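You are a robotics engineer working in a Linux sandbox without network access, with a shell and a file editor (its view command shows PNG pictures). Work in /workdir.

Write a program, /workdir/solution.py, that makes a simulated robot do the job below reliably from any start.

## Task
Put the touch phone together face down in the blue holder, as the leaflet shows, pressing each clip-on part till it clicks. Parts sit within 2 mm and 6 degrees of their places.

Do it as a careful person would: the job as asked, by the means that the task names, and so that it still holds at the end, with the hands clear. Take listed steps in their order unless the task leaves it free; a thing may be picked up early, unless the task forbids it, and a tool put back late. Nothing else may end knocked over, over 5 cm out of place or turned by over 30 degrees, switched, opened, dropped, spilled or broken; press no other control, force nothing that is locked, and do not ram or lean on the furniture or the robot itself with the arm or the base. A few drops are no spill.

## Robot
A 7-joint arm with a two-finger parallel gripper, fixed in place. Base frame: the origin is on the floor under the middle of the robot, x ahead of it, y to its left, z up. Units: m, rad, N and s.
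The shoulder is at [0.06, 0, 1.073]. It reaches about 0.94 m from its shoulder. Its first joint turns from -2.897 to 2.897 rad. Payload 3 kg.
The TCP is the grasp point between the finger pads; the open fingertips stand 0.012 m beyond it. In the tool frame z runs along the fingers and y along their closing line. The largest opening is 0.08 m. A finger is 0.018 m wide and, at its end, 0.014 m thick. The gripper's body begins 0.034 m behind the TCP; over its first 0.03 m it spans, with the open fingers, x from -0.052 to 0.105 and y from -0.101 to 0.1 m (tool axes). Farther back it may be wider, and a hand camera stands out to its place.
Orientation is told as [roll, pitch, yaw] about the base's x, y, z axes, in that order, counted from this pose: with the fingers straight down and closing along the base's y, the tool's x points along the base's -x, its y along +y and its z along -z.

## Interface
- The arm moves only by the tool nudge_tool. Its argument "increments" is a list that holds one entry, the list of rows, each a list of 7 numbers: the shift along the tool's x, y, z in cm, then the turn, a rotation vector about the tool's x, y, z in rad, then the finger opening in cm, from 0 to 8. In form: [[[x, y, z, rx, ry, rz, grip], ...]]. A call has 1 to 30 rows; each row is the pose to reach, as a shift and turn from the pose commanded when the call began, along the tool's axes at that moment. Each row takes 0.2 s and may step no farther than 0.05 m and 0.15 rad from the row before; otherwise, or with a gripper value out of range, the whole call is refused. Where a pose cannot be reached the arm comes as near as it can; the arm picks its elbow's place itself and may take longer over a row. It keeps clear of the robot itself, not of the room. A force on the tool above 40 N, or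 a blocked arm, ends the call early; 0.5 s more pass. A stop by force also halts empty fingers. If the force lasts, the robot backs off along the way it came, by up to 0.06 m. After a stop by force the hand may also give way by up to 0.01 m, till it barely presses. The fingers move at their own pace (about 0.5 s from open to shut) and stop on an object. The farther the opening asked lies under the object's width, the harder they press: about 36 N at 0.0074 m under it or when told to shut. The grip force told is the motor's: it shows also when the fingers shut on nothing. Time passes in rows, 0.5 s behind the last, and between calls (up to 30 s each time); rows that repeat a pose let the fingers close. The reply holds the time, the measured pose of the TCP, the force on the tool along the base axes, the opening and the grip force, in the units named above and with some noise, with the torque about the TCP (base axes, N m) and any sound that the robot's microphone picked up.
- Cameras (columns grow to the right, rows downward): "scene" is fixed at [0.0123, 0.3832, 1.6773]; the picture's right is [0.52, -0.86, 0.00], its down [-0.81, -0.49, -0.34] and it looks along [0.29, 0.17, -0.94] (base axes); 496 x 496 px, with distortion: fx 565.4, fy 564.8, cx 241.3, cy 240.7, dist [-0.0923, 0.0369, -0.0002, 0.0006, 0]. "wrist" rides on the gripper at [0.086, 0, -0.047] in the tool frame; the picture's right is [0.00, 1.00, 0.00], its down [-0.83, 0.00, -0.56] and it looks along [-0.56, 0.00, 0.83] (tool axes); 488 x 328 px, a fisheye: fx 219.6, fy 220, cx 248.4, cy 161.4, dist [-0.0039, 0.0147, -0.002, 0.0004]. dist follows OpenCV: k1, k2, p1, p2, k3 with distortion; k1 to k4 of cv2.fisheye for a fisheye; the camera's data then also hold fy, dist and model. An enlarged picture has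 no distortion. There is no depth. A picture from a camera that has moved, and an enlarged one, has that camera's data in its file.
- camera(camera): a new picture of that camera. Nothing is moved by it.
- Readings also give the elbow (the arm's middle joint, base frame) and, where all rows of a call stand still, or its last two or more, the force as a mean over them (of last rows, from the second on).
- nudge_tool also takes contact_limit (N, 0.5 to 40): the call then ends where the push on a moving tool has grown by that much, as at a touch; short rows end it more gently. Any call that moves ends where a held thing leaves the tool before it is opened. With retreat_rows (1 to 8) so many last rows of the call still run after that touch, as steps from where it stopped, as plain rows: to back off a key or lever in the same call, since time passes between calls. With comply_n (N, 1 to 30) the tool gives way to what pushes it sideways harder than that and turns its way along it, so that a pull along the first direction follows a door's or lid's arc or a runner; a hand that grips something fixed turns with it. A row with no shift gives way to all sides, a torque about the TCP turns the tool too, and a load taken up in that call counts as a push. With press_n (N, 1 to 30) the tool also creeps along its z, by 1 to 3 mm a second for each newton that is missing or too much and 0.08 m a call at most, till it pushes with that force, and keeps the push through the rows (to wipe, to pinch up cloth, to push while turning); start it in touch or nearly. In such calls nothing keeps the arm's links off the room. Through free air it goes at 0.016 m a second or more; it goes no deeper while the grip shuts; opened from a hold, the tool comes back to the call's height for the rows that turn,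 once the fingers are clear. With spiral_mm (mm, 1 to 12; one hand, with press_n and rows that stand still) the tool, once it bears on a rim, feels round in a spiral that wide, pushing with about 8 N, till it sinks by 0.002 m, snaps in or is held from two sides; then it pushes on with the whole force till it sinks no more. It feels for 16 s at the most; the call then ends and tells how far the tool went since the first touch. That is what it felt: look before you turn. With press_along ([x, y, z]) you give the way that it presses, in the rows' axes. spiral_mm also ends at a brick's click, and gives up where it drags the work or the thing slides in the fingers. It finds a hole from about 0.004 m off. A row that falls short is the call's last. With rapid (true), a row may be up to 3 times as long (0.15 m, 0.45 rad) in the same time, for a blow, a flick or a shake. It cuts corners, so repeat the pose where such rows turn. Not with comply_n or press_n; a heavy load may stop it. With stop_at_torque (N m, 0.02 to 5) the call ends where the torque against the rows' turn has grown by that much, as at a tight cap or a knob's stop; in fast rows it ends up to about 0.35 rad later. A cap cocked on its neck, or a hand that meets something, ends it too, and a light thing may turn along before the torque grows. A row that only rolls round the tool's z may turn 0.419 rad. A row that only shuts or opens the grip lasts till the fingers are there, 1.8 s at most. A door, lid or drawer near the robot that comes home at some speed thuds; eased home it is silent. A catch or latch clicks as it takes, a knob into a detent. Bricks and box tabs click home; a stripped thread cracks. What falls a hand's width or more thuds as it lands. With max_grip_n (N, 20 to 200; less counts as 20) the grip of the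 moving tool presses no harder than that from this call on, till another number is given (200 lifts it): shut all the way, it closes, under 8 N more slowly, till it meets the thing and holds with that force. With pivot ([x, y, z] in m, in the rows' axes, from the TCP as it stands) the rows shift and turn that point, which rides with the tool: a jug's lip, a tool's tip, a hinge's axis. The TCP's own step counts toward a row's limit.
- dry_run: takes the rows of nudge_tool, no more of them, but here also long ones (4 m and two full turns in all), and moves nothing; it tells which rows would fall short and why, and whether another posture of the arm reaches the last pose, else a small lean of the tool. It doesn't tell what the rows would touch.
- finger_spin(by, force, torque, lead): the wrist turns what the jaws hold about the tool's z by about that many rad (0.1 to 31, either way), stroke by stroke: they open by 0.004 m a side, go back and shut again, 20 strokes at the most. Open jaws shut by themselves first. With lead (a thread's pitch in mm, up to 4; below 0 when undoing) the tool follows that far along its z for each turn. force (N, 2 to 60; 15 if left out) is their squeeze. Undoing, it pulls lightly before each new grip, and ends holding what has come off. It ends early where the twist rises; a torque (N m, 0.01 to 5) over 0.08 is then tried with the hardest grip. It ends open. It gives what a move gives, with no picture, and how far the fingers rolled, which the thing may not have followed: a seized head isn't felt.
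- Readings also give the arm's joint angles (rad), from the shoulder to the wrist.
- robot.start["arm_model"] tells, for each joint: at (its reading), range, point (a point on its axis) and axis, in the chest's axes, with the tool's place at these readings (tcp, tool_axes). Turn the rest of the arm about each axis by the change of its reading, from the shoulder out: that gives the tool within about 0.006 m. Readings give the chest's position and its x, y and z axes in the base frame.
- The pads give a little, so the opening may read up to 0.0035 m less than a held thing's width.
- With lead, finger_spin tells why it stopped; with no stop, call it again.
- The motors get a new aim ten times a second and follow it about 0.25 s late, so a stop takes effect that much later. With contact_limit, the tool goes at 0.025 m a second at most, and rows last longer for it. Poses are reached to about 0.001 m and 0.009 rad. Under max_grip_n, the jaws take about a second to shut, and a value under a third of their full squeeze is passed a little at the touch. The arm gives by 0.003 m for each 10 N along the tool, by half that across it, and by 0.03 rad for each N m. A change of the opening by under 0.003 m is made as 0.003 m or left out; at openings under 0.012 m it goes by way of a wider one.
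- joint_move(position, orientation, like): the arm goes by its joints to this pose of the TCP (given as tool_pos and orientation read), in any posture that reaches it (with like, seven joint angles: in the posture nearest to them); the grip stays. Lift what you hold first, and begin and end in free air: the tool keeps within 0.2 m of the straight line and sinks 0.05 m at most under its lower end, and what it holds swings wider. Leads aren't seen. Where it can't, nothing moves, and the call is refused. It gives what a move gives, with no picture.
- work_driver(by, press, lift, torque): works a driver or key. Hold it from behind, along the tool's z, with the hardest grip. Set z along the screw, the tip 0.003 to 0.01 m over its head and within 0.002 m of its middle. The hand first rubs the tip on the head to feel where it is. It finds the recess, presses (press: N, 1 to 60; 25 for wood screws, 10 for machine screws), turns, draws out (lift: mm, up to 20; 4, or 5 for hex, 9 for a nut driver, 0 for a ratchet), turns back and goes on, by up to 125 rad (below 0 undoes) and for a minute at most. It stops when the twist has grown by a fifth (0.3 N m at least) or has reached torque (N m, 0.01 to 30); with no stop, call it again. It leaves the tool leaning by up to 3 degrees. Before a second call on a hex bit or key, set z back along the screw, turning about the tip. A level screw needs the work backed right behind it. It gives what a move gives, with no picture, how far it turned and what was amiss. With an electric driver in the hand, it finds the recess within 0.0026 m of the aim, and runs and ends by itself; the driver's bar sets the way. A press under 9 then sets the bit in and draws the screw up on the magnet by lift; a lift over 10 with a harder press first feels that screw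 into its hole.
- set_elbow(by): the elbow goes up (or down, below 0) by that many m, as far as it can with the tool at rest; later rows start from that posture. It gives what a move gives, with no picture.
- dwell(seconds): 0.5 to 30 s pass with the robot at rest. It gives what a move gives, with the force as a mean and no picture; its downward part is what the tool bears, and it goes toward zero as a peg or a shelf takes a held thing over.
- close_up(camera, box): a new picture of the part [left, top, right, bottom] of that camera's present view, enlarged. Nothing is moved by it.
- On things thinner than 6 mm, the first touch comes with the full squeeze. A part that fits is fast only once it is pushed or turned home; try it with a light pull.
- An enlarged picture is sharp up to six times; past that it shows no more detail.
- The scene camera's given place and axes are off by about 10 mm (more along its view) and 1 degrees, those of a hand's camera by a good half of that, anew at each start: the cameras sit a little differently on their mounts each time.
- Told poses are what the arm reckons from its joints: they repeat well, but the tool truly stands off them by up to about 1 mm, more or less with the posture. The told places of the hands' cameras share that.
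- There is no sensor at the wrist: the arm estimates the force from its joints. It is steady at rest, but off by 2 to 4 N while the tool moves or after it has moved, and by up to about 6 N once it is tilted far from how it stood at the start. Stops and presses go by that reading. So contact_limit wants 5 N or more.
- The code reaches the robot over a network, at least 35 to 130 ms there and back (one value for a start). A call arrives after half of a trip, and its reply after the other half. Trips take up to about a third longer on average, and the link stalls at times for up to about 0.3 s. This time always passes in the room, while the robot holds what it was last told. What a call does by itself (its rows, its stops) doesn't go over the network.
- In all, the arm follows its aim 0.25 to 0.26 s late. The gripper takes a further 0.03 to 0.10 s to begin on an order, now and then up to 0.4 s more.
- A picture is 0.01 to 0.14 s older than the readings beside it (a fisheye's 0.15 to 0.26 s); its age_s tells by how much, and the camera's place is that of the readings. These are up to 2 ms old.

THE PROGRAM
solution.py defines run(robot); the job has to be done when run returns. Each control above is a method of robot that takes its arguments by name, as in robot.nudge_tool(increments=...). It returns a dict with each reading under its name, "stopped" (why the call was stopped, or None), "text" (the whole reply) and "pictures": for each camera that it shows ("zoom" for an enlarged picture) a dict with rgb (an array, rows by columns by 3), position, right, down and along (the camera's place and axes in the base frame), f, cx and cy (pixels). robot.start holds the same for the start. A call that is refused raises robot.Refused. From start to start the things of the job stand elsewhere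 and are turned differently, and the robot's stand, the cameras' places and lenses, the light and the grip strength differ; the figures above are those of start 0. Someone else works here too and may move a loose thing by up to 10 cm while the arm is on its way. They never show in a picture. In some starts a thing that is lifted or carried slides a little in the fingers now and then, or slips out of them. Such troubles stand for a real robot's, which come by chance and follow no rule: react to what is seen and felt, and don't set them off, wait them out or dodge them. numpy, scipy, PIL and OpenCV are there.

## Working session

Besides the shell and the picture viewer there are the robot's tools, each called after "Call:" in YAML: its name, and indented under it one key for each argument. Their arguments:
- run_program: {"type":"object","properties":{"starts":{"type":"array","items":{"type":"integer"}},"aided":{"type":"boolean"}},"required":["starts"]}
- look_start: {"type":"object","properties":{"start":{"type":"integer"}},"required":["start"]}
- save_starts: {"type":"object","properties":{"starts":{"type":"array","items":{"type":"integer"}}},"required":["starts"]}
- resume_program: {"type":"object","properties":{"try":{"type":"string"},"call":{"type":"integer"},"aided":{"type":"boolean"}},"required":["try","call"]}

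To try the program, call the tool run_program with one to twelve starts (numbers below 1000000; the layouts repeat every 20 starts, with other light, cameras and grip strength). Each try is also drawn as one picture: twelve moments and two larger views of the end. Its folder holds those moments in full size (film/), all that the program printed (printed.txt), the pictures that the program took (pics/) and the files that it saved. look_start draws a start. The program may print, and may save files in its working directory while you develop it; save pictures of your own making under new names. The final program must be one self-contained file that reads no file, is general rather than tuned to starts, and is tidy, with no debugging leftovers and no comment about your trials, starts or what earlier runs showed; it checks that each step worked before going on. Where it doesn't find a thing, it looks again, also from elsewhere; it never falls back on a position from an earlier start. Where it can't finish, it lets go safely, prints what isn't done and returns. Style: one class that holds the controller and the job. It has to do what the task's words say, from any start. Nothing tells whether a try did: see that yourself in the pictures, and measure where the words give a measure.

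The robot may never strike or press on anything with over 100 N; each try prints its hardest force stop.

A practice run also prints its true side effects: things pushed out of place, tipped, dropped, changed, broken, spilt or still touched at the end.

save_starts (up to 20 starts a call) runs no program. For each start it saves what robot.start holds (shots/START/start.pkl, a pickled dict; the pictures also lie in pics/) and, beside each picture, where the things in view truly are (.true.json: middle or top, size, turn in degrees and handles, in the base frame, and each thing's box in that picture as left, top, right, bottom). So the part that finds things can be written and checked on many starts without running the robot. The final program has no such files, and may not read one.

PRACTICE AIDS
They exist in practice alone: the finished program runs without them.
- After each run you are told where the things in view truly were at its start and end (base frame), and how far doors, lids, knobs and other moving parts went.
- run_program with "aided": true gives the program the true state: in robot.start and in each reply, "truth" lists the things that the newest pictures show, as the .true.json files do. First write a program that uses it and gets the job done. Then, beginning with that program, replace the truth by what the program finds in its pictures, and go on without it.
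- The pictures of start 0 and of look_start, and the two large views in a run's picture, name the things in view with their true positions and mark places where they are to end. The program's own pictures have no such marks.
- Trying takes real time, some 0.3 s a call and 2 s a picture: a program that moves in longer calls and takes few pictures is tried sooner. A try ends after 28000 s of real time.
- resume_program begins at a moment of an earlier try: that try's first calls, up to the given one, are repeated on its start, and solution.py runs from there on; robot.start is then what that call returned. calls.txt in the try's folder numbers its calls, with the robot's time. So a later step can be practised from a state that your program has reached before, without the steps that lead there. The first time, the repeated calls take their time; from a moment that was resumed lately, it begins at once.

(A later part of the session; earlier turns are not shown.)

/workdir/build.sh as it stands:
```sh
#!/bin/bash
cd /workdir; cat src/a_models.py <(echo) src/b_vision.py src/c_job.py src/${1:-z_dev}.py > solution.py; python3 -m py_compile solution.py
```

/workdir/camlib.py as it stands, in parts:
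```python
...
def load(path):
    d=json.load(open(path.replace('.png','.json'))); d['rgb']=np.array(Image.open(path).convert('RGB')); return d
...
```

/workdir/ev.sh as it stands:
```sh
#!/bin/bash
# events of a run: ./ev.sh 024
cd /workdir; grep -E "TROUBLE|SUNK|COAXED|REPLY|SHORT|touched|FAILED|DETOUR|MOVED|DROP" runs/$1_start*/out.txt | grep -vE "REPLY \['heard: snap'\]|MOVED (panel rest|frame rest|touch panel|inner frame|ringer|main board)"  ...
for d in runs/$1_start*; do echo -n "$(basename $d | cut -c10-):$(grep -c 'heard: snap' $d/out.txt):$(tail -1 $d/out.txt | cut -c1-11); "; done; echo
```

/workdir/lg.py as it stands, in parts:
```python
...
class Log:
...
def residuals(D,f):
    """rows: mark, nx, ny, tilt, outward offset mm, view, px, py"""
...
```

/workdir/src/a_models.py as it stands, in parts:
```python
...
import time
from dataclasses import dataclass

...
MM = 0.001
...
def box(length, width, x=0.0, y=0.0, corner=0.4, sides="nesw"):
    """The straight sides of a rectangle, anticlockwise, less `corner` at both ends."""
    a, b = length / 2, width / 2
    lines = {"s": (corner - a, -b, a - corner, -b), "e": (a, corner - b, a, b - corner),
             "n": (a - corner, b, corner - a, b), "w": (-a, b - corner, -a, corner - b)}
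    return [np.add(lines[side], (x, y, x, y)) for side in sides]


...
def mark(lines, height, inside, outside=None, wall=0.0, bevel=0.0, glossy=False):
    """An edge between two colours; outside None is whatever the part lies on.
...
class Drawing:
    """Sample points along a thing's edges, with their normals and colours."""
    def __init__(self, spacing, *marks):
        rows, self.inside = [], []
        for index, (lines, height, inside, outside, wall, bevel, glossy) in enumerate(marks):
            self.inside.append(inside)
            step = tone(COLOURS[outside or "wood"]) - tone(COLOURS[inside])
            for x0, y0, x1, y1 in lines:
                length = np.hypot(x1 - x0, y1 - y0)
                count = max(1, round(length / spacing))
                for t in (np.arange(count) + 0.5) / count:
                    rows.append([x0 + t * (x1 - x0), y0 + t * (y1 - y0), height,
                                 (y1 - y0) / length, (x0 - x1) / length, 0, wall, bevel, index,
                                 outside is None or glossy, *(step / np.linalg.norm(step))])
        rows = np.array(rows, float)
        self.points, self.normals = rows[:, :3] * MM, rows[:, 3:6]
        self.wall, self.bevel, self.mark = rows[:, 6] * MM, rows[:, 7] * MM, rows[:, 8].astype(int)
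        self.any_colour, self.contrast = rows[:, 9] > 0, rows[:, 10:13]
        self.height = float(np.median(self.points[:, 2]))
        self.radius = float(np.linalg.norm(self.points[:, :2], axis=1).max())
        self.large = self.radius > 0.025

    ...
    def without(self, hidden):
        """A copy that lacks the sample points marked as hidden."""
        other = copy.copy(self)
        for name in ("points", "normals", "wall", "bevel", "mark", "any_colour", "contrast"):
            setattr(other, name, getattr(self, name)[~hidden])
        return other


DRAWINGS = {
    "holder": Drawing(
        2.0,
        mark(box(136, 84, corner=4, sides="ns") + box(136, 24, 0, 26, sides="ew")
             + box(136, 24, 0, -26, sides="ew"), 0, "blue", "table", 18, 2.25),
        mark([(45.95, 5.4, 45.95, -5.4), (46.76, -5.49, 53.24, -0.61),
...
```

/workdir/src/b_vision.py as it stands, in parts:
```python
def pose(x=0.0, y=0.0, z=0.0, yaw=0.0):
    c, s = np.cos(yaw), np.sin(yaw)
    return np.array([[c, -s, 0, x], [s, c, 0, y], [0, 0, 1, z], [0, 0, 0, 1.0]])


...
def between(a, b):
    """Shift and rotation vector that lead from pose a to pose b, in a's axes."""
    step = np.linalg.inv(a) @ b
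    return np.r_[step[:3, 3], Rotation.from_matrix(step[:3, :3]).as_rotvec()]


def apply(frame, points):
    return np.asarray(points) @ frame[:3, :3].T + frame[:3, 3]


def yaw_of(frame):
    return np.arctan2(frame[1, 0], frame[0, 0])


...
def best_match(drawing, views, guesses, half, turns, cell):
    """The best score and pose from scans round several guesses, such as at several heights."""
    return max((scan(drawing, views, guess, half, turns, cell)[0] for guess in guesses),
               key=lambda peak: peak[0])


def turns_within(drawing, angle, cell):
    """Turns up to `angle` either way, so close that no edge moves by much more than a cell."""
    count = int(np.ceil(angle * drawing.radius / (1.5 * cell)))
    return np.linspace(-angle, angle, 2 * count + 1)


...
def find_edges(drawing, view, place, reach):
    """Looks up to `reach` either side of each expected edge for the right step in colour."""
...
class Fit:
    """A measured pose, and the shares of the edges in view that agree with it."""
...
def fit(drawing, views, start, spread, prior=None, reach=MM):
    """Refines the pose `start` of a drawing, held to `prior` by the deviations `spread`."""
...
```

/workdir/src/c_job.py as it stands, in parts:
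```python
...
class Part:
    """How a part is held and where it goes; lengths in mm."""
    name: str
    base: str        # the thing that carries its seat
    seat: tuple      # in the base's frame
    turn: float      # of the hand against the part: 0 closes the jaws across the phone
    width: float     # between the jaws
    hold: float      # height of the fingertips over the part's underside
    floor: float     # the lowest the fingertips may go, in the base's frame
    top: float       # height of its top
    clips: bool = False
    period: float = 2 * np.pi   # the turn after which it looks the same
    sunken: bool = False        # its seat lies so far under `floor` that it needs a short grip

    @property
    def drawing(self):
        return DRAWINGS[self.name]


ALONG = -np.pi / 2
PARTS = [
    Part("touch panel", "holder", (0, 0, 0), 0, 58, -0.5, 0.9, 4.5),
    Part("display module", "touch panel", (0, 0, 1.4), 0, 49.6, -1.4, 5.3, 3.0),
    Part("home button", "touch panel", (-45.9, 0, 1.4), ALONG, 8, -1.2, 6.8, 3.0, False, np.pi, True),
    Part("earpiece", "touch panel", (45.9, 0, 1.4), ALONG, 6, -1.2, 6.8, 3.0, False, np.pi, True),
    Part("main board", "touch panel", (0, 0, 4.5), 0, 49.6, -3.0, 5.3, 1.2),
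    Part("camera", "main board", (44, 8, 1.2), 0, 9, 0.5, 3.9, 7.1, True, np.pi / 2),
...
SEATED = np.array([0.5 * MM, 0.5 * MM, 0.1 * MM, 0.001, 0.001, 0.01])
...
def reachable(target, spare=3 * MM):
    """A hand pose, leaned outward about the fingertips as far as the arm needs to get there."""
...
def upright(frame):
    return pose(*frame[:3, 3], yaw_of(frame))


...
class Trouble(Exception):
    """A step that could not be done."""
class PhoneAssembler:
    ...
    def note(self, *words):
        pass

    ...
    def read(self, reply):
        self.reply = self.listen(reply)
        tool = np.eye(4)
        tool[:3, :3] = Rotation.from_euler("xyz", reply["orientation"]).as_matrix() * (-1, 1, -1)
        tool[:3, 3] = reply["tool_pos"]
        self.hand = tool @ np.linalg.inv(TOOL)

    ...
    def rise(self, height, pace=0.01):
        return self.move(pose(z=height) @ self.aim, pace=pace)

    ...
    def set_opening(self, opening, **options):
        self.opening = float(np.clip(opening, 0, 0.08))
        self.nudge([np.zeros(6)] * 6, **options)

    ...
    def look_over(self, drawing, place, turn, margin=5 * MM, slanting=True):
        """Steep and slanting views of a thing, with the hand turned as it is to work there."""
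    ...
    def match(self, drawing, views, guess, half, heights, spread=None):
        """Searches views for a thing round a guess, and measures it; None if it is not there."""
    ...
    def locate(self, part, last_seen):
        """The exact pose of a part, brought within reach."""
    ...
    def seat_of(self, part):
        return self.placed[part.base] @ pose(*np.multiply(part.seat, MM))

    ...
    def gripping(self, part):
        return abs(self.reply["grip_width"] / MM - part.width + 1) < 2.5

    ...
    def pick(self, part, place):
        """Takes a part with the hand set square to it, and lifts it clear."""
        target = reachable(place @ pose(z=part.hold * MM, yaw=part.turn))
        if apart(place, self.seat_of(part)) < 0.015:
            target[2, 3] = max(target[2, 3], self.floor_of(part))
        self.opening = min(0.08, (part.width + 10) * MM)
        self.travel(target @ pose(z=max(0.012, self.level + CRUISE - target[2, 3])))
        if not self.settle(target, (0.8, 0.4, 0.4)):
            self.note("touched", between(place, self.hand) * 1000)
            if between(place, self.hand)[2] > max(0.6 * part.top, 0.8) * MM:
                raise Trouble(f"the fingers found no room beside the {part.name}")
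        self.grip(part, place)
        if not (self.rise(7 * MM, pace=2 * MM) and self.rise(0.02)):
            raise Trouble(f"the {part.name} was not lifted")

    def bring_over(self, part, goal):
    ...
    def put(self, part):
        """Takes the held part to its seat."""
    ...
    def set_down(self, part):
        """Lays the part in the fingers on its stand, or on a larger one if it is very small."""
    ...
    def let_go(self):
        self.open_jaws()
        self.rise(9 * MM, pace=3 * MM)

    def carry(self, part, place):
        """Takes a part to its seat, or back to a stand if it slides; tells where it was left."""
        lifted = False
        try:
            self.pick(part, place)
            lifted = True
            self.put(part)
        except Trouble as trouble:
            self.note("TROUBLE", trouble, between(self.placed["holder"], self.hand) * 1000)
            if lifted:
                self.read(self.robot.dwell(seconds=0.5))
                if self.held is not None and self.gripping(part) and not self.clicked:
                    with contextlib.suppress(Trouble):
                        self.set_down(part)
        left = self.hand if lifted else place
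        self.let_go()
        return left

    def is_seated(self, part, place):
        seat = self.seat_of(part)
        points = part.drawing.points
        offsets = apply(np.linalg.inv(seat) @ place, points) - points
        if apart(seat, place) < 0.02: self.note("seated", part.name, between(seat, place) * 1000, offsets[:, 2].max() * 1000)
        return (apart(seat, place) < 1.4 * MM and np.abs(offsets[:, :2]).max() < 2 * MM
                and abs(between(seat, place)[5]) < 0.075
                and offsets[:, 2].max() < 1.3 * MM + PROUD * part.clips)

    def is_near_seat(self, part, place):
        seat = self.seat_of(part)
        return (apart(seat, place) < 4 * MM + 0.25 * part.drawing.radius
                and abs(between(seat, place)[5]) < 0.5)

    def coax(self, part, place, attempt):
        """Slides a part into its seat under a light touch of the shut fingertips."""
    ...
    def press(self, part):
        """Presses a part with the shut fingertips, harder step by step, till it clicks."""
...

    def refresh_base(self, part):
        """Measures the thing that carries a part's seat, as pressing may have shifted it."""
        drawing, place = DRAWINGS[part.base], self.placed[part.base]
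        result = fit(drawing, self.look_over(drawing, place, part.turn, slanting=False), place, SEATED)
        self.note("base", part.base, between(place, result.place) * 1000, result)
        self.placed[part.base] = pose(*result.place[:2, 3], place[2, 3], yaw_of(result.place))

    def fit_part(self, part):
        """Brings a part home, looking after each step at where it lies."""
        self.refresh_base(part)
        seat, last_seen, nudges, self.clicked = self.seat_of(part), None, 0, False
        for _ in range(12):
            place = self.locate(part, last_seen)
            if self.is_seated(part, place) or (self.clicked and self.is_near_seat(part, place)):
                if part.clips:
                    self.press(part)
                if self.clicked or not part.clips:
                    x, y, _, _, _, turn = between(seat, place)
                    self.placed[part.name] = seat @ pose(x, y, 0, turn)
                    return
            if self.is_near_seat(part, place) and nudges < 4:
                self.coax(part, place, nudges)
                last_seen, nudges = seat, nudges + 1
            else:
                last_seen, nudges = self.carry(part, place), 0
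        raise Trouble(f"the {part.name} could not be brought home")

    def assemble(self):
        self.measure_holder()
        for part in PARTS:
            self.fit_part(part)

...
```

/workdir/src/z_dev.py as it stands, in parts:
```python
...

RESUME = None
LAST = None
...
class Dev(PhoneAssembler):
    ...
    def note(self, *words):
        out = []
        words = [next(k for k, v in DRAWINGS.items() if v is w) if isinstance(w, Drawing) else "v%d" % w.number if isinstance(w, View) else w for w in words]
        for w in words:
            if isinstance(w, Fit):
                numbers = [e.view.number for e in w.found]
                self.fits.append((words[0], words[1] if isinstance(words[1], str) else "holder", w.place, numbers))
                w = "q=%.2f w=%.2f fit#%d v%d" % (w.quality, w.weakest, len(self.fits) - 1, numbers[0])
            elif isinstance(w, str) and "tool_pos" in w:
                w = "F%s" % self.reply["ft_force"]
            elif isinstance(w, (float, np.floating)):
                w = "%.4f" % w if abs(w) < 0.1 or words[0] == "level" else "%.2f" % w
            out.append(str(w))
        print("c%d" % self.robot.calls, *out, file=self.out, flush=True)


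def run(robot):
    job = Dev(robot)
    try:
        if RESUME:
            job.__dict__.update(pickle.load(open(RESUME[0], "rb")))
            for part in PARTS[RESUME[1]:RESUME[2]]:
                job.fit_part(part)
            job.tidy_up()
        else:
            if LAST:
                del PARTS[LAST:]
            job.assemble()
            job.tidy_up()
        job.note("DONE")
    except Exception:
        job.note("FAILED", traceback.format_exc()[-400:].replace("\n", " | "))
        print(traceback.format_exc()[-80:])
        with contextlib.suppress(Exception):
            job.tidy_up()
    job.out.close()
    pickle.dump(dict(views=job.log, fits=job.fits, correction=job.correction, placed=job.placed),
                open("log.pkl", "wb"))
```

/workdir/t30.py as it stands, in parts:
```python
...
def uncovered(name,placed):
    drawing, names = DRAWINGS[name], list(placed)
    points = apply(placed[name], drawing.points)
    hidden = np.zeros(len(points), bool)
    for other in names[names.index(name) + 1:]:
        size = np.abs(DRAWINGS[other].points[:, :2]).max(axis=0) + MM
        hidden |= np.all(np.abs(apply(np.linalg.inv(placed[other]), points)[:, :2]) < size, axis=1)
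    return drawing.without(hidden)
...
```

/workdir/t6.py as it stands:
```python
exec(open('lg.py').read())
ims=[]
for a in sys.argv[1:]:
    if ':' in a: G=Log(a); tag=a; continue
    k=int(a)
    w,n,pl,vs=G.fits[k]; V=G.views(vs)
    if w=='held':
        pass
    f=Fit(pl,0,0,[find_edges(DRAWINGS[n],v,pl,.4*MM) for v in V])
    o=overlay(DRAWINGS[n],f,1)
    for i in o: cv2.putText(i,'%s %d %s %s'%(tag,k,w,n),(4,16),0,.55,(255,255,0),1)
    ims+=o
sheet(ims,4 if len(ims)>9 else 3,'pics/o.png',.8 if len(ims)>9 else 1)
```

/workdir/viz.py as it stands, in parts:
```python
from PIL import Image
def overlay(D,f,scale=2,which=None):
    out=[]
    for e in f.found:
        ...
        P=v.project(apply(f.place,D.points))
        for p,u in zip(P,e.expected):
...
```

```bash
cd /workdir && python3 - <<'E'
import re
p='src/c_job.py'; s=open(p).read()
def rep(a,b):
    global s
    assert s.count(a)==1,a
    s=s.replace(a,b)
rep('''    sunken: bool = False        # its seat lies so far under `floor` that it needs a short grip

    @property
    def drawing(self):
        return DRAWINGS[self.name]
''','''    sunken: bool = False        # its seat lies so far under `floor` that it needs a short grip
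    aside: float = 0.0          # how far off its middle the jaws take it

    @property
    def drawing(self):
        return DRAWINGS[self.name]

    def grips(self):
        """The usual way to hold the part, then others for where the fingers find no room."""
        length = 2 * self.drawing.half_size[1 if self.turn else 0] / MM
        crosswise = [replace(self, turn=ALONG - self.turn, width=length)] if length < 60 else []
        shifted = [replace(self, aside=side * max(0.3 * length, 8)) for side in (1, -1)]
        return itertools.cycle([self, *crosswise, *shifted])
''')
rep('''        target = reachable(place @ pose(z=part.hold * MM, yaw=part.turn))
''','''        target = reachable(place @ pose(yaw=part.turn) @ pose(part.aside * MM, 0, part.hold * MM))
''')
rep(s[s.index('    def carry(self'):s.index('    def is_seated')],'''    def carry(self, part, place, grips):
        """Takes a part to its seat, or to a stand if it is badly held; tells where it was left."""
        grip = next(grips)
        try:
            self.pick(grip, place)
        except Trouble as trouble:
            self.note("TROUBLE", trouble, between(self.placed["holder"], self.hand) * 1000)
            self.let_go()
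            return None
        try:
            if grip is part:
                self.put(part)
            else:
                self.set_down(grip)
        except Trouble as trouble:
            self.note("TROUBLE", trouble, between(self.placed["holder"], self.hand) * 1000)
            self.read(self.robot.dwell(seconds=0.5))
            if self.held is not None and self.gripping(grip) and not self.clicked:
                with contextlib.suppress(Trouble):
                    self.set_down(grip)
        left = self.hand if self.held is None else self.hand @ self.held
        self.let_go()
        return left

'''.replace("def carry(self, part, place, grips)","def carry(self, part, place, grip)").replace("        grip = next(grips)\n","").replace('''tells where it was left."""''','''tells where it was left.

        If it could not be lifted, the answer is None.
        """'''))
rep(s[s.index('    def refresh_base'):s.index('    def fit_part')],'''    def uncovered(self, name):
        """The drawing of a thing in the holder, less what the later parts hide."""
        drawing, names = DRAWINGS[name], list(self.placed)
        hidden = np.zeros(len(drawing.points), bool)
        for other in names[names.index(name) + 1:]:
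            points = apply(np.linalg.inv(self.placed[other]) @ self.placed[name], drawing.points)
            hidden |= np.all(np.abs(points[:, :2]) < DRAWINGS[other].half_size + MM, axis=1)
        return drawing.without(hidden)

    def refresh_base(self, part):
        """Measures the thing that carries a part's seat, as pressing may have shifted it."""
        drawing, place, cell = self.uncovered(part.base), self.placed[part.base], 0.4 * MM
        for turn in (part.turn, ALONG - part.turn):
            views = self.look_over(drawing, place, turn, slanting=False)
            _, near = best_match(drawing, views, [place], (2.8 * MM, 2.8 * MM),
                                 turns_within(drawing, 0.03, cell), cell)
            result = fit(drawing, views, near, SEATED)
            self.note("base" if result.quality > 0.7 else "BADBASE", part.base, between(place, result.place) * 1000, result)
            if result.quality > 0.7:
                x, y = result.place[:2, 3]
                self.placed[part.base] = pose(x, y, place[2, 3], yaw_of(result.place))
                return

''')
rep('''        for _ in range(12):
            place = self.locate''','''        grips = part.grips()
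        for _ in range(16):
            place = self.locate''')
rep('''                last_seen, nudges = self.carry(part, place), 0
''','''                last_seen, nudges = self.carry(part, place, next(grips)), 0
                if last_seen is None:
                    last_seen = place
                else:
                    grips = part.grips()
''')
open(p,'w').write(s)
p='src/a_models.py'; s=open(p).read()
rep("from dataclasses import dataclass","from dataclasses import dataclass, replace")
rep('''        self.radius = float(''','''        self.half_size = np.abs(self.points[:, :2]).max(axis=0)
        self.radius = float(''')
open(p,'w').write(s)
p='src/z_dev.py'; s=open(p).read()
rep('''            job.__dict__.update(pickle.load(open(RESUME[0], "rb")))
''','''            job.__dict__.update(pickle.load(open(RESUME[0], "rb")))
            if len(RESUME) > 3:
                job.aim, job.unsure = job.hand, True
                job.set_opening(0.08)
''')
rep('''next(k for k, v in DRAWINGS.items() if v is w)''','''next(k for k, v in DRAWINGS.items() if v.inside is w.inside)''')
rep("RESUME = None",'RESUME = ("/workdir/runs/032_start26/state_160.pkl", 4, 6, "mid")')
open(p,'w').write(s)
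E
sed -i 's/TROUBLE|SUNK/TROUBLE|BADBASE|SUNK/' ev.sh
./build.sh; sed -n '/===== main board/,$p' runs/032_start26/out.txt | grep -v drift | head -40 | cut -c1-170; sed -n 190,200p runs/032_start26/calls.txt | cut -c1-100
```

```text
c160 ===== main board
c164 base touch panel [ 0.06 -0.21  0.06  0.03  0.25  0.12] q=0.48 w=0.01 fit#20 v54
c164 candidates 0.65[-178.5   33.5   -2.    -0. ]
c170 match main board 0.80 [ 0.33 -0.38  0.33  0.64 -2.11 -0.83] q=0.99 w=0.96 fit#21 v56
c170 pull 0.0271
c174 match stand 0.75 [-0.3  -0.11  0.57 -0.08 -0.28  0.2 ] q=0.84 w=0.84 fit#22 v59
c177 stand 0.0356
c178 MOVED panel rest [227. 719. 748. -45.] [206. 698. 748. -45.]
c186 match main board 0.83 [ 0.07  0.05 -0.2   1.26 -0.06  0.29] q=0.97 w=0.95 fit#23 v61
c188 settle [ 0.23  0.05 -0.3  -1.9  -4.83 -0.24]
c189 gripped main board 0.0493 19.90 [-0.5, 0.7, -0.3] [-0.26  0.    3.2 ]
c190 truth-in-hand [-0.61 -0.99  3.6 ]
c190 held main board 0.0493 [ 0.19 -0.21 -0.07 -0.12  5.59  0.79] q=1.00 w=1.00 fit#24 v64
c193 REPLY ['stopped in row 13: the held thing left the tool; the command']
c193 TROUBLE the arm was stopped on its way: stopped in row 13: the held thing left the tool; the commanded pose is now the measured one [-22.62   1.36  25.53   2.    -4.
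c198 candidates 0.59[-42.19  -0.21  10.    -0.  ]
c204 match main board 0.80 [ -0.16  -0.88   9.82 -27.89  40.34  10.65] q=0.94 w=0.89 fit#25 v66
c206 touched [-0.2   0.34  1.02 10.73 -0.46 -0.88]
c206 TROUBLE the fingers found no room beside the main board [-42.52  -0.72   7.84 -17.18  39.92   9.55]
c209 candidates 0.52[-42.35  -1.09  10.    40.8 ]
c215 match main board 0.82 [  0.13   0.02   9.71 -28.33  39.66 -29.95] q=0.95 w=0.91 fit#26 v70
c217 touched [ 0.28 -0.07  1.65 -1.1   0.74  0.96]
c217 TROUBLE the fingers found no room beside the main board [-41.88  -1.09   8.34 -30.22  39.83  11.81]
c220 candidates 0.52[-43.72  -1.07  10.    -0.  ]
c226 match main board 0.82 [  1.4    0.12   9.72 -28.86  40.01  10.75] q=0.94 w=0.89 fit#27 v74
c228 touched [ 0.04  0.07  1.83  2.69 -2.14 -1.02]
c228 TROUBLE the fingers found no room beside the main board [-42.21  -0.83   8.54 -26.17  37.88   9.71]
c231 candidates 0.52[-42.32  -0.95  10.    40.8 ]
c237 match main board 0.81 [ -0.04  -0.14   9.84 -27.64  40.16 -29.84] q=0.94 w=0.89 fit#28 v78
c239 touched [ 0.16  0.41  1.52  0.14 -1.81  2.77]
c239 TROUBLE the fingers found no room beside the main board [-42.14  -0.64   8.34 -28.25  37.81  13.74]
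c242 candidates 0.53[-42.36  -1.09  10.    -0.  ]
c248 match main board 0.82 [  0.01   0.15   9.81 -28.91  39.72  10.64] q=0.94 w=0.90 fit#29 v82
c250 touched [ 0.16  0.36  1.75  3.83  2.21 -2.8 ]
c250 TROUBLE the fingers found no room beside the main board [-42.12  -0.53   8.54 -25.15  41.91   7.74]
c253 candidates 0.54[-42.35  -0.95  10.    -0.  ]
c259 match main board 0.82 [  0.01  -0.17   9.86 -27.54  40.72  10.87] q=0.92 w=0.87 fit#30 v86
c261 touched [-0.18  0.14  1.38  3.38 -4.84 -1.22]
c261 TROUBLE the fingers found no room beside the main board [-42.47  -0.94   8.24 -24.16  35.89   9.64]
c264 candidates 0.54[-42.34  -1.12  10.    -0.  ]
190 301.5 s close_up
191 303.3 s nudge_tool
192 304.8 s nudge_tool
193 308.0 s nudge_tool
194 309.0 s dwell
195 311.0 s nudge_tool
196 312.7 s nudge_tool
197 316.5 s nudge_tool
198 316.8 s close_up
199 321.1 s nudge_tool
200 321.4 s close_up
```

```bash
cd /workdir && cat > t31.py <<'E'
exec(open('lg.py').read())
G=Log('32:26')
st=pickle.load(open('runs/032_start26/state_160.pkl','rb'))
way=-st['placed']['holder'][:3,1]*0.0301
stand=st['stands']['touch panel'].copy()
for k,p in st['stands'].items():
    if abs(between(stand,p)[0])<0.04: st['stands'][k]=pose(*way)@p
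st['pulled']['touch panel']=st['pulled'].get('touch panel',0)+way
st['stands']['main board']=upright(G.fits[23][2])
pickle.dump(st,open('state_26_195.pkl','wb')); print(st['pulled'], list(st['stands']))
E
python3 t31.py; sed -i 's#^RESUME = .*#RESUME = ("/workdir/state_26_195.pkl", 4, 6, "mid")#' src/z_dev.py; ./build.sh
```

```text
{'touch panel': array([-0.02, -0.02,  0.  ])} ['touch panel', 'display module', 'home button', 'earpiece', 'main board']
```

Call:
resume_program:
  try: "032_start26"
  call: 196
  aided: true

```text
start 26: the program ran to its end; ended at 751 s after 266 calls; force stops 0; side effects: none; picture: runs/033_start26/film.png
truly, at the start (base frame, m): touch panel middle [0.168, 0.66, 0.76], turned -45.0 degrees; white display module middle [0.227, 0.719, 0.757], turned -45.0 degrees; earpiece middle [0.233, 0.537, 0.757], turned -39.0 degrees; home button middle [0.271, 0.507, 0.757], turned -39.0 degrees; main board middle [0.284, 0.776, 0.757], turned -45.0 degrees; ringer middle [0.261, 0.571, 0.758], turned -39.0 degrees; coin motor middle [0.298, 0.541, 0.758], turned -39.0 degrees; shield can middle [0.308, 0.477, 0.757], turned -39.0 degrees; square camera middle [0.345, 0.447, 0.76], turned -39.0 degrees; inner frame middle [0.427, 0.363, 0.759], turned -44.0 degrees; yellow sim card middle [0.335, 0.511, 0.756], turned -39.0 degrees; memory card middle [0.373, 0.481, 0.756], turned -39.0 degrees; teal battery middle [0.486, 0.423, 0.758], turned -44.0 degrees; rose gold cover middle [0.543, 0.482, 0.759], turned -44.0 degrees; green charging lead middle [0.595, 0.263, 0.742]; frame rest middle [0.486, 0.423, 0.75], turned -44.0 degrees
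truly, at the end (base frame, m): touch panel middle [0.386, 0.627, 0.762], turned -45.0 degrees; white display module middle [0.386, 0.626, 0.761], turned -46.0 degrees; main board middle [0.387, 0.629, 0.766], turned -45.0 degrees; ringer middle [0.261, 0.571, 0.758], turned -39.0 degrees; coin motor middle [0.298, 0.541, 0.758], turned -39.0 degrees; shield can middle [0.308, 0.477, 0.757], turned -39.0 degrees; square camera middle [0.345, 0.447, 0.76], turned -39.0 degrees; inner frame middle [0.427, 0.363, 0.759], turned -44.0 degrees; yellow sim card middle [0.335, 0.511, 0.756], turned -39.0 degrees; memory card middle [0.373, 0.481, 0.756], turned -39.0 degrees; teal battery middle [0.486, 0.423, 0.758], turned -44.0 degrees; rose gold cover middle [0.543, 0.482, 0.759], turned -44.0 degrees; small parts rest middle [0.303, 0.509, 0.748], turned -39.0 degrees; panel rest middle [0.228, 0.719, 0.748], turned -45.0 degrees; frame rest middle [0.486, 0.423, 0.75], turned -44.0 degrees; leaflet middle [0.515, 0.755, 0.873], turned -45.0 degrees
 be brought home")
<run_path>.Trouble: the main board could not be brought home
```

```bash
cd /workdir && grep -vE "drift|settle" runs/033_start26/out.txt | head -70 | cut -c1-170
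```

```text
c1 ===== main board
c5 base touch panel [-2.69 -0.12 -0.03 -0.01 -0.07 -1.16] q=0.95 w=0.95 fit#0 v0
c17 candidates 0.52[-45.5   2.   -2.   -0. ]
c25 match main board 0.46 [  0.11  -2.32   1.74   0.16  -0.61 -14.47] q=0.19 w=0.04 fit#1 v9
c37 candidates 0.59[-42.5  -1.   10.   -0. ]
c43 match main board 0.82 [  0.18  -0.05   9.86 -26.97  40.65  10.67] q=0.93 w=0.87 fit#2 v18
c45 touched [ 0.22  0.43  1.2   8.88 -3.72 -2.99]
c45 TROUBLE the fingers found no room beside the main board [-42.06  -0.59   8.04 -18.13  36.93   7.55]
c48 candidates 0.53[-42.32  -1.05  10.    -0.  ]
c54 match main board 0.82 [  0.03   0.04   9.8  -28.32  39.72  10.38] q=0.94 w=0.88 fit#3 v22
c58 gripped main board 0.0563 20.40 [2.2, 1.8, -0.3] [-31.15   0.     2.74]
c58 TROUBLE the main board is not in the fingers [-11.29  -0.27   2.74 -28.19  41.87   9.8 ]
c62 candidates 0.55[-42.29  -1.01  10.    -0.  ]
c68 match main board 0.82 [  0.15   0.18   9.84 -23.17  38.3    7.23] q=0.93 w=0.85 fit#4 v26
c71 gripped main board 0.0493 20.10 [0.3, 0.0, 0.0] [30.94  0.    2.94]
c72 truth-in-hand [30.38 -0.2   3.61]
c72 held main board 0.0493 [ 0.55 -0.15  0.1   3.98 -4.26  2.27] q=0.93 w=0.80 fit#5 v29
c86 match main board 0.83 [ 0.12  0.47 -0.01  2.3  -0.65 -2.32] q=0.96 w=0.93 fit#6 v30
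c89 gripped main board 0.0493 20.70 [-0.5, 0.7, 0.3] [0.11 0.   3.08]
c90 truth-in-hand [-0.35 -0.94  3.5 ]
c90 held main board 0.0493 [ 0.08 -0.2  -0.   -0.71  0.52  0.02] q=0.99 w=0.95 fit#7 v33
c92 REPLY ['stopped in row 4: the held thing left the tool; the commande']
c92 TROUBLE the main board was not lifted [-178.45    3.36   22.23    3.     -0.     -1.79]
c104 match main board 0.83 [-0.6   1.42  0.09  1.21 -1.36 -0.69] q=0.97 w=0.93 fit#8 v35
c107 gripped main board 0.0493 20.50 [-1.3, 0.4, 0.7] [-31.1    0.     3.05]
c108 truth-in-hand [-31.55  -0.05   3.36]
c108 held main board 0.0493 [ 0.32 -0.14  0.06  1.11 -0.18 -3.08] q=1.00 w=1.00 fit#9 v39
c123 match main board 0.82 [-0.59  0.18  0.06  1.11 -1.78  8.67] q=0.97 w=0.95 fit#10 v40
c128 gripped main board 0.0493 20.00 [-1.2, -0.1, 1.6] [-0.51  0.    2.65]
c129 truth-in-hand [-0.97 -0.4   3.  ]
c129 held main board 0.0493 [ 0.35 -0.2  -0.05  2.1  -1.87  0.1 ] q=1.00 w=1.00 fit#11 v44
c133 truth-in-hand [-1.13 -0.4   3.  ]
c133 hold main board 0.0000 v45
c137 lowered main board False [-0.12 -0.14  4.43  0.1  -1.86 -1.52] 0.95 [-0.4, 0.9, -1.2]
c145 match main board 0.76 [ -0.22   0.2    1.72 -67.44  -0.42  -2.01] q=0.92 w=0.83 fit#12 v46
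c145 seated main board [ -0.22   0.2    1.72 -67.44  -0.42  -2.01] 3.42
c148 COAXED main board [-0.04  0.55  2.47  3.   -0.   -0.62] [-0.3, 0.5, 2.9]
c155 match main board 0.77 [  0.74   0.12   1.65 -68.04  -3.37  -2.35] q=0.93 w=0.70 fit#13 v49
c155 seated main board [  0.74   0.12   1.65 -68.04  -3.37  -2.35] 3.49
c158 COAXED main board [ 0.67  0.5   2.64  0.    0.   -1.62] [0.7, 0.6, 6.4]
c165 match main board 0.76 [ -0.75   0.16   1.73 -67.05  -0.72  -2.53] q=0.95 w=0.90 fit#14 v52
c165 seated main board [ -0.75   0.16   1.73 -67.05  -0.72  -2.53] 3.43
c168 COAXED main board [-1.16  0.38  3.17  0.    2.   -1.62] [-1.9, 0.2, 5.3]
c175 match main board 0.76 [  0.83   0.31   1.81 -65.28  -1.99  -0.16] q=0.94 w=0.89 fit#15 v55
c175 seated main board [  0.83   0.31   1.81 -65.28  -1.99  -0.16] 3.52
c178 COAXED main board [ 0.92  1.69  3.59 -2.    0.   -1.62] [-0.7, -2.1, 7.5]
c185 match main board 0.76 [  0.54   0.19   1.69 -72.55  -2.1    1.39] q=0.96 w=0.92 fit#16 v58
c185 seated main board [  0.54   0.19   1.69 -72.55  -2.1    1.39] 3.58
c189 gripped main board 0.0507 20.90 [1.8, 4.4, -0.6] [-0.64  0.   -0.17]
c190 truth-in-hand [-0.71 -1.49  2.18]
c190 held main board 0.0507 [  0.31  -0.8    0.4    5.61 -13.32   6.77] q=0.56 w=0.21 fit#17 v61
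c193 TROUBLE the main board is not in the fingers [-3.36  1.37 21.03 -3.96 11.01 -6.76]
c202 match main board 0.75 [  1.14   2.49   1.7  -65.39  -1.24   2.34] q=0.97 w=0.96 fit#18 v62
c202 seated main board [  1.14   2.49   1.7  -65.39  -1.24   2.34] 3.38
c205 COAXED main board [0.57 1.22 2.31 3.   2.   0.38] [0.5, 1.8, 4.6]
c212 match main board 0.77 [  0.6    0.22   1.6  -78.04  -1.39   2.1 ] q=0.96 w=0.91 fit#19 v65
c212 seated main board [  0.6    0.22   1.6  -78.04  -1.39   2.1 ] 3.60
c215 COAXED main board [ 0.95  1.14  2.91 -2.01 -3.   -3.62] [0.8, -1.8, 6.5]
c222 match main board 0.77 [  0.36   0.52   1.71 -65.94  -1.94   0.12] q=0.95 w=0.92 fit#20 v68
c222 seated main board [  0.36   0.52   1.71 -65.94  -1.94   0.12] 3.44
c225 COAXED main board [ 0.46  1.41  3.29 -2.    4.   -1.62] [-0.8, 0.4, 5.8]
c232 match main board 0.75 [  0.58  -0.27   1.92 -69.23  -4.05   1.8 ] q=0.87 w=0.70 fit#21 v71
c232 seated main board [  0.58  -0.27   1.92 -69.23  -4.05   1.8 ] 3.82
c235 COAXED main board [1.36 0.8  3.75 2.   0.   0.38] [1.2, -0.8, 6.9]
c242 match main board 0.76 [ -0.07  -0.09   1.83 -76.65  -2.33  -0.12] q=0.92 w=0.83 fit#22 v74
c242 seated main board [ -0.07  -0.09   1.83 -76.65  -2.33  -0.12] 3.83
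c245 gripped main board 0.0507 20.80 [3.2, 4.0, -0.6] [0.06 0.   0.32]
c246 truth-in-hand [ 2.02 -1.59  1.55]
c246 held main board 0.0507 [ 2.3  -0.74  0.31 12.35  1.12  7.29] q=0.91 w=0.79 fit#23 v77
c247 MOVED earpiece [418. 594. 761. -45.] [415. 591. 762. -47.]
```

```bash
cd /workdir && ls runs/033_start26/ && python3 t6.py 33:26 0 12 14
```

```text
calls.txt
film
film.png
log.pkl
out.txt
pics
printed.txt
replies.txt
solution.py
state_1.pkl
```

View /workdir/pics/o.png

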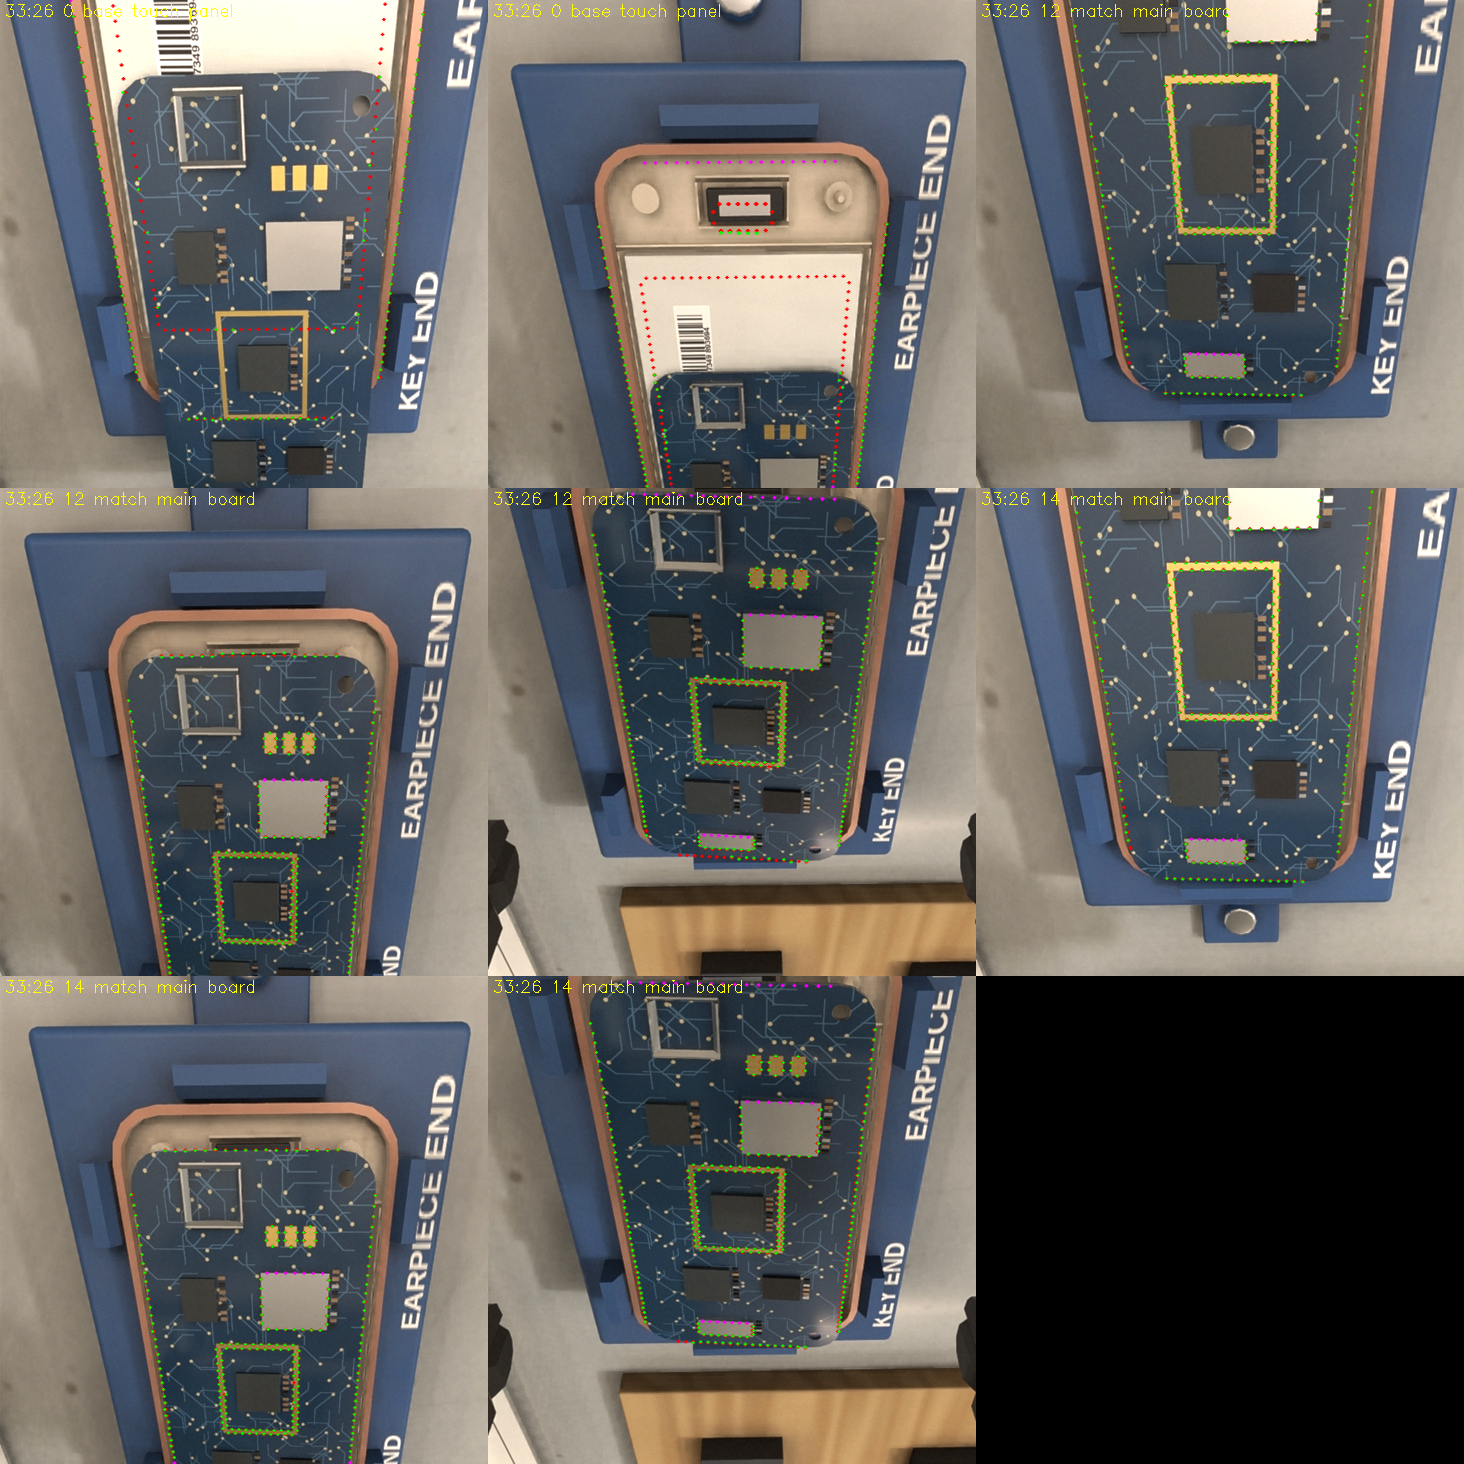

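```bash
cd /workdir && cat t28.py; cat > t32.py <<'E'
exec(open('lg.py').read())
import re
R={}
for d in sorted(glob.glob('runs/032_start*')):
    m=re.match(r'runs/0*(\d+)_start(\d+)',d); G=Log('%s:%s'%m.groups())
    if G.dir[9:]!=d: continue
    for k,(w,n,pl,vs) in enumerate(G.fits):
        if w in('base','match') and n in('touch panel','inner frame'):
            h,wall=(4.5,-3.1) if n=='touch panel' else (5.5,-1.0)
            V=G.views(vs)
            D=Drawing(2.0,mark(box(107.7,53.8,corner=8),h,'cream','rose',wall))
            f=Fit(pl,0,0,[find_edges(D,v,pl,.7*MM) for v in V])
            r=residuals(D,f)
            R.setdefault((w,n),[]).append((r,sum(e.expected.sum() for e in f.found)))
for k,v in R.items():
    r=np.vstack([a for a,_ in v]); print(k,len(r),sum(b for _,b in v))
    for nx,ny in((1,0),(-1,0),(0,1),(0,-1)):
        s=r[(np.round(r[:,1])==nx)&(np.round(r[:,2])==ny),4]
        if len(s): print('  ',nx,ny,len(s),np.percentile(s,[10,25,50,75,90]))
E
python3 t32.py
```

```text
exec(open('t26.py').read())
def permark(name,D=None,runs=(24,25,31)):
    D=D or DRAWINGS[name]; out={0:[],1:[]}; R={0:[],1:[]}
    for d,G,seat,place,vs in cases(name,runs):
        k=int(apart(seat,place)<3*MM); views=G.views(vs)
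        f=fit(D,views,place,LOOSE if k else LYING,reach=.8*MM)
        ag=np.zeros(len(D.inside)); ex=ag.copy()
        for e in f.found:
            m=e.misfit(f.place,e.view.frame); ag+=np.bincount(D.mark[e.index][np.abs(m)<.22],minlength=len(ag)); ex+=np.bincount(D.mark[e.expected],minlength=len(ag))
        out[k].append(((ag+1)/(ex+1),d,vs)); R[k].append(residuals(D,f))
    for k,o in out.items():
        a=np.array([x[0] for x in o]); print(name,'seat' if k else 'stand','min',a.min(0),'mean',a.mean(0),'worst',o[a.min(1).argmin()][1:])
    return R
def sides(R,m):
    r=np.vstack(R[0]+R[1]); r=r[r[:,0]==m]
    for nm,n in dict(e=(1,0),n=(0,1),w=(-1,0),s=(0,-1)).items():
        for v in np.unique(r[:,5]):
            x=r[(r[:,1:3]@n>.9)&(r[:,5]==v)][:,4]
            if len(x): print(' mark',m,nm,'view',int(v),len(x),np.percentile(x,[10,50,90]),end=';')
        print()
if __name__=='__main__' and len(sys.argv)>1:
    for n in sys.argv[1:]: permark(n)
('match', 'touch panel') 508 515
   1 0 508 [-0.43 -0.17  0.35  0.43  0.5 ]
('base', 'touch panel') 1206 1257
   1 0 334 [-0.77 -0.55 -0.33 -0.13  0.35]
   0 -1 872 [-0.29 -0.25 -0.18 -0.06 -0.01]
('match', 'inner frame') 433 433
   1 0 396 [-0.24 -0.04  0.28  0.49  0.57]
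   0 1 37 [0.03 0.05 0.1  0.14 0.17]
('base', 'inner frame') 1481 1597
   1 0 608 [-0.16 -0.08  0.09  0.31  0.43]
   0 1 101 [0.13 0.17 0.23 0.28 0.32]
   0 -1 772 [-0.57 -0.48 -0.4  -0.32 -0.24]
```

```bash
cd /workdir && python3 - <<'E'
p='src/c_job.py'; s=open(p).read()
def rep(a,b):
    global s
    assert s.count(a)==1,a
    s=s.replace(a,b)
rep('''        """Takes a part with the hand set square to it, and lifts it clear."""''','''        """Takes hold of a part, with the hand set square to it."""''')
rep('''        self.grip(part, place)
        if not (self.rise(7 * MM, pace=2 * MM) and self.rise(0.02)):
            raise Trouble(f"the {part.name} was not lifted")
''','''        self.grip(part, place)
''')
rep(s[s.index('    def carry(self'):s.index('    def is_seated')],'''    def carry(self, part, grip):
        """Takes the part in the fingers to its seat, or to a stand if it is badly held.

        Tells about where it was left.
        """
        try:
            if not (self.rise(7 * MM, pace=2 * MM) and self.rise(0.02)):
                raise Trouble(f"the {part.name} was not lifted")
            if grip is part:
                self.put(part)
            else:
                self.set_down(grip)
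        except Trouble as trouble:
            self.note("TROUBLE", trouble, between(self.placed["holder"], self.hand) * 1000)
            self.read(self.robot.dwell(seconds=0.5))
            if self.held is not None and self.gripping(grip) and not self.clicked:
                with contextlib.suppress(Trouble):
                    self.set_down(grip)
        left = self.hand if self.held is None else self.hand @ self.held
        self.let_go()
        return left

''')
rep(s[s.index('    def uncovered'):s.index('    def assemble')],'''    def refresh_base(self, part, lying=None):
        """Measures the thing that carries a part's seat, as any touch may have shifted it.

        Edges that are hidden by later parts, or by this one `lying` there, are left out.
        """
        drawing, place, cell = DRAWINGS[part.base], self.placed[part.base], 0.4 * MM
        covers = list(self.placed.items())[list(self.placed).index(part.base) + 1:]
        for name, cover in covers + ([] if lying is None else [(part.name, lying)]):
            points = apply(np.linalg.inv(cover) @ place, drawing.points)[:, :2]
            drawing = drawing.without(np.all(np.abs(points) < DRAWINGS[name].half_size + MM, axis=1))
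        if len(drawing.points) < 100:
            return
        for turn in (part.turn, ALONG - part.turn):
            views = self.look_over(drawing, place, turn, slanting=False)
            _, near = best_match(drawing, views, [place], (2.8 * MM, 2.8 * MM),
                                 turns_within(drawing, 0.03, cell), cell)
            result = fit(drawing, views, near, SEATED)
            self.note("base" if result.quality > 0.7 else "BADBASE", part.base, between(place, result.place) * 1000, result)
            if result.quality > 0.7:
                x, y = result.place[:2, 3]
                self.placed[part.base] = pose(x, y, place[2, 3], yaw_of(result.place))
                return

    def fit_part(self, part):
        """Brings a part home, looking after each step at where it lies."""
        self.refresh_base(part)
        last_seen, grips, nudges, self.clicked = None, part.grips(), 0, False
        for _ in range(16):
            place = last_seen = self.locate(part, last_seen)
            seat, near = self.seat_of(part), self.is_near_seat(part, place)
            if self.is_seated(part, place) or (self.clicked and near):
                if part.clips:
                    self.press(part)
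                if self.clicked or not part.clips:
                    x, y, _, _, _, turn = between(seat, place)
                    self.placed[part.name] = seat @ pose(x, y, 0, turn)
                    return
            if near and nudges < 4:
                self.coax(part, place, nudges)
                self.refresh_base(part, lying=seat)
                last_seen, nudges = seat, nudges + 1
                continue
            grip = next(grips)
            try:
                self.pick(grip, place)
            except Trouble as trouble:
                self.note("TROUBLE", trouble, between(self.placed["holder"], self.hand) * 1000)
                self.let_go()
            else:
                last_seen, grips, nudges = self.carry(part, grip), part.grips(), 0
        raise Trouble(f"the {part.name} could not be brought home")

''')
open(p,'w').write(s)
E
cat > t33.py <<'E'
exec(open('lg.py').read())
placed={'holder':np.eye(4)}
for part in PARTS:
    seat=placed[part.base]@pose(*np.multiply(part.seat,MM)); o=[]
    for lying in (None,seat):
        drawing,place=DRAWINGS[part.base],placed[part.base]
        covers = list(placed.items())[list(placed).index(part.base) + 1:]
        for name, cover in covers + ([] if lying is None else [(part.name, lying)]):
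            points = apply(np.linalg.inv(cover) @ place, drawing.points)[:, :2]
            drawing = drawing.without(np.all(np.abs(points) < DRAWINGS[name].half_size + MM, axis=1))
        o.append(len(drawing.points))
    g=part.grips()
    print(part.name,o,part.drawing.half_size*1000,[(round(x.turn,1),round(x.width,1),round(x.aside,1)) for x in (next(g) for _ in range(4))])
    placed[part.name]=seat
E
python3 t33.py
```

```text
touch panel [215, 176] [55.95 29.  ] [(0, 58, 0.0), (0, 58, np.float64(33.6)), (0, 58, np.float64(-33.6)), (0, 58, 0.0)]
display module [292, 178] [36.5 24.8] [(0, 49.6, 0.0), (0, 49.6, np.float64(21.9)), (0, 49.6, np.float64(-21.9)), (0, 49.6, 0.0)]
home button [178, 178] [4. 9.] [(-1.6, 8, 0.0), (0.0, np.float64(18.0), 0.0), (-1.6, 8, 8), (-1.6, 8, -8)]
earpiece [178, 130] [3.  7.5] [(-1.6, 6, 0.0), (0.0, np.float64(15.0), 0.0), (-1.6, 6, 8), (-1.6, 6, -8)]
main board [130, 130] [52.  24.9] [(0, 49.6, 0.0), (0, 49.6, np.float64(31.2)), (0, 49.6, np.float64(-31.2)), (0, 49.6, 0.0)]
camera [278, 278] [4.5 4.5] [(0, 9, 0.0), (-1.6, np.float64(9.0), 0.0), (0, 9, 8), (0, 9, -8)]
shield can [278, 236] [11.95  8.97] [(0, 18, 0.0), (-1.6, np.float64(23.9), 0.0), (0, 18, 8), (0, 18, -8)]
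inner frame [130, 0] [55.95 29.  ] [(0, 58, 0.0), (0, 58, np.float64(33.6)), (0, 58, np.float64(-33.6)), (0, 58, 0.0)]
coin motor [279, 279] [5.02 5.02] [(-1.6, 10, 0.0), (0.0, np.float64(10.0), 0.0), (-1.6, 10, 8), (-1.6, 10, -8)]
ringer [279, 279] [ 5. 11.] [(-1.6, 10, 0.0), (0.0, np.float64(22.0), 0.0), (-1.6, 10, 8), (-1.6, 10, -8)]
memory card [279, 255] [7.5 5.5] [(0, 11, 0.0), (-1.6, np.float64(15.0), 0.0), (0, 11, 8), (0, 11, -8)]
sim card [255, 217] [ 7.5 12.5] [(0, 25, 0.0), (-1.6, np.float64(15.0), 0.0), (0, 25, 8), (0, 25, -8)]
battery [217, 154] [24.4 18.9] [(0, 37.6, 0.0), (-1.6, np.float64(48.8), 0.0), (0, 37.6, np.float64(14.6)), (0, 37.6, np.float64(-14.6))]
back cover [154, 0] [55.95 29.  ] [(0, 58, 0.0), (0, 58, np.float64(33.6)), (0, 58, np.float64(-33.6)), (0, 58, 0.0)]
```

```bash
cd /workdir && python3 - <<'E'
p='src/z_dev.py'; s=open(p).read()
s=s.replace('''                job.set_opening(0.08)
''','''                job.set_opening(0.08)
                job.refresh_base = lambda *a, **k: job.__dict__.pop("refresh_base")
''')
open(p,'w').write(s)
E
./build.sh
```

```text
(no output)
```

Call:
resume_program:
  try: "032_start26"
  call: 196
  aided: true

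```text
start 26: the program ran to its end; ended at 565 s after 145 calls; force stops 0; side effects: none; picture: runs/034_start26/film.png
truly, at the start (base frame, m): touch panel middle [0.168, 0.66, 0.76], turned -45.0 degrees; white display module middle [0.227, 0.719, 0.757], turned -45.0 degrees; earpiece middle [0.233, 0.537, 0.757], turned -39.0 degrees; home button middle [0.271, 0.507, 0.757], turned -39.0 degrees; main board middle [0.284, 0.776, 0.757], turned -45.0 degrees; ringer middle [0.261, 0.571, 0.758], turned -39.0 degrees; coin motor middle [0.298, 0.541, 0.758], turned -39.0 degrees; shield can middle [0.308, 0.477, 0.757], turned -39.0 degrees; square camera middle [0.345, 0.447, 0.76], turned -39.0 degrees; inner frame middle [0.427, 0.363, 0.759], turned -44.0 degrees; yellow sim card middle [0.335, 0.511, 0.756], turned -39.0 degrees; memory card middle [0.373, 0.481, 0.756], turned -39.0 degrees; teal battery middle [0.486, 0.423, 0.758], turned -44.0 degrees; rose gold cover middle [0.543, 0.482, 0.759], turned -44.0 degrees; green charging lead middle [0.595, 0.263, 0.742]; frame rest middle [0.486, 0.423, 0.75], turned -44.0 degrees
truly, at the end (base frame, m): touch panel middle [0.386, 0.627, 0.762], turned -45.0 degrees; white display module middle [0.386, 0.627, 0.761], turned -45.0 degrees; main board middle [0.386, 0.627, 0.764], turned -45.0 degrees; ringer middle [0.261, 0.571, 0.758], turned -39.0 degrees; coin motor middle [0.298, 0.541, 0.758], turned -39.0 degrees; shield can middle [0.308, 0.477, 0.757], turned -39.0 degrees; square camera middle [0.423, 0.602, 0.767], turned -45.0 degrees; inner frame middle [0.427, 0.363, 0.759], turned -44.0 degrees; yellow sim card middle [0.335, 0.511, 0.756], turned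 -39.0 degrees; memory card middle [0.373, 0.481, 0.756], turned -39.0 degrees; teal battery middle [0.486, 0.423, 0.758], turned -44.0 degrees; rose gold cover middle [0.543, 0.482, 0.759], turned -44.0 degrees; small parts rest middle [0.303, 0.509, 0.748], turned -39.0 degrees; panel rest middle [0.227, 0.719, 0.748], turned -45.0 degrees; frame rest middle [0.486, 0.423, 0.75], turned -44.0 degrees; leaflet middle [0.515, 0.755, 0.873], turned -45.0 degrees
```

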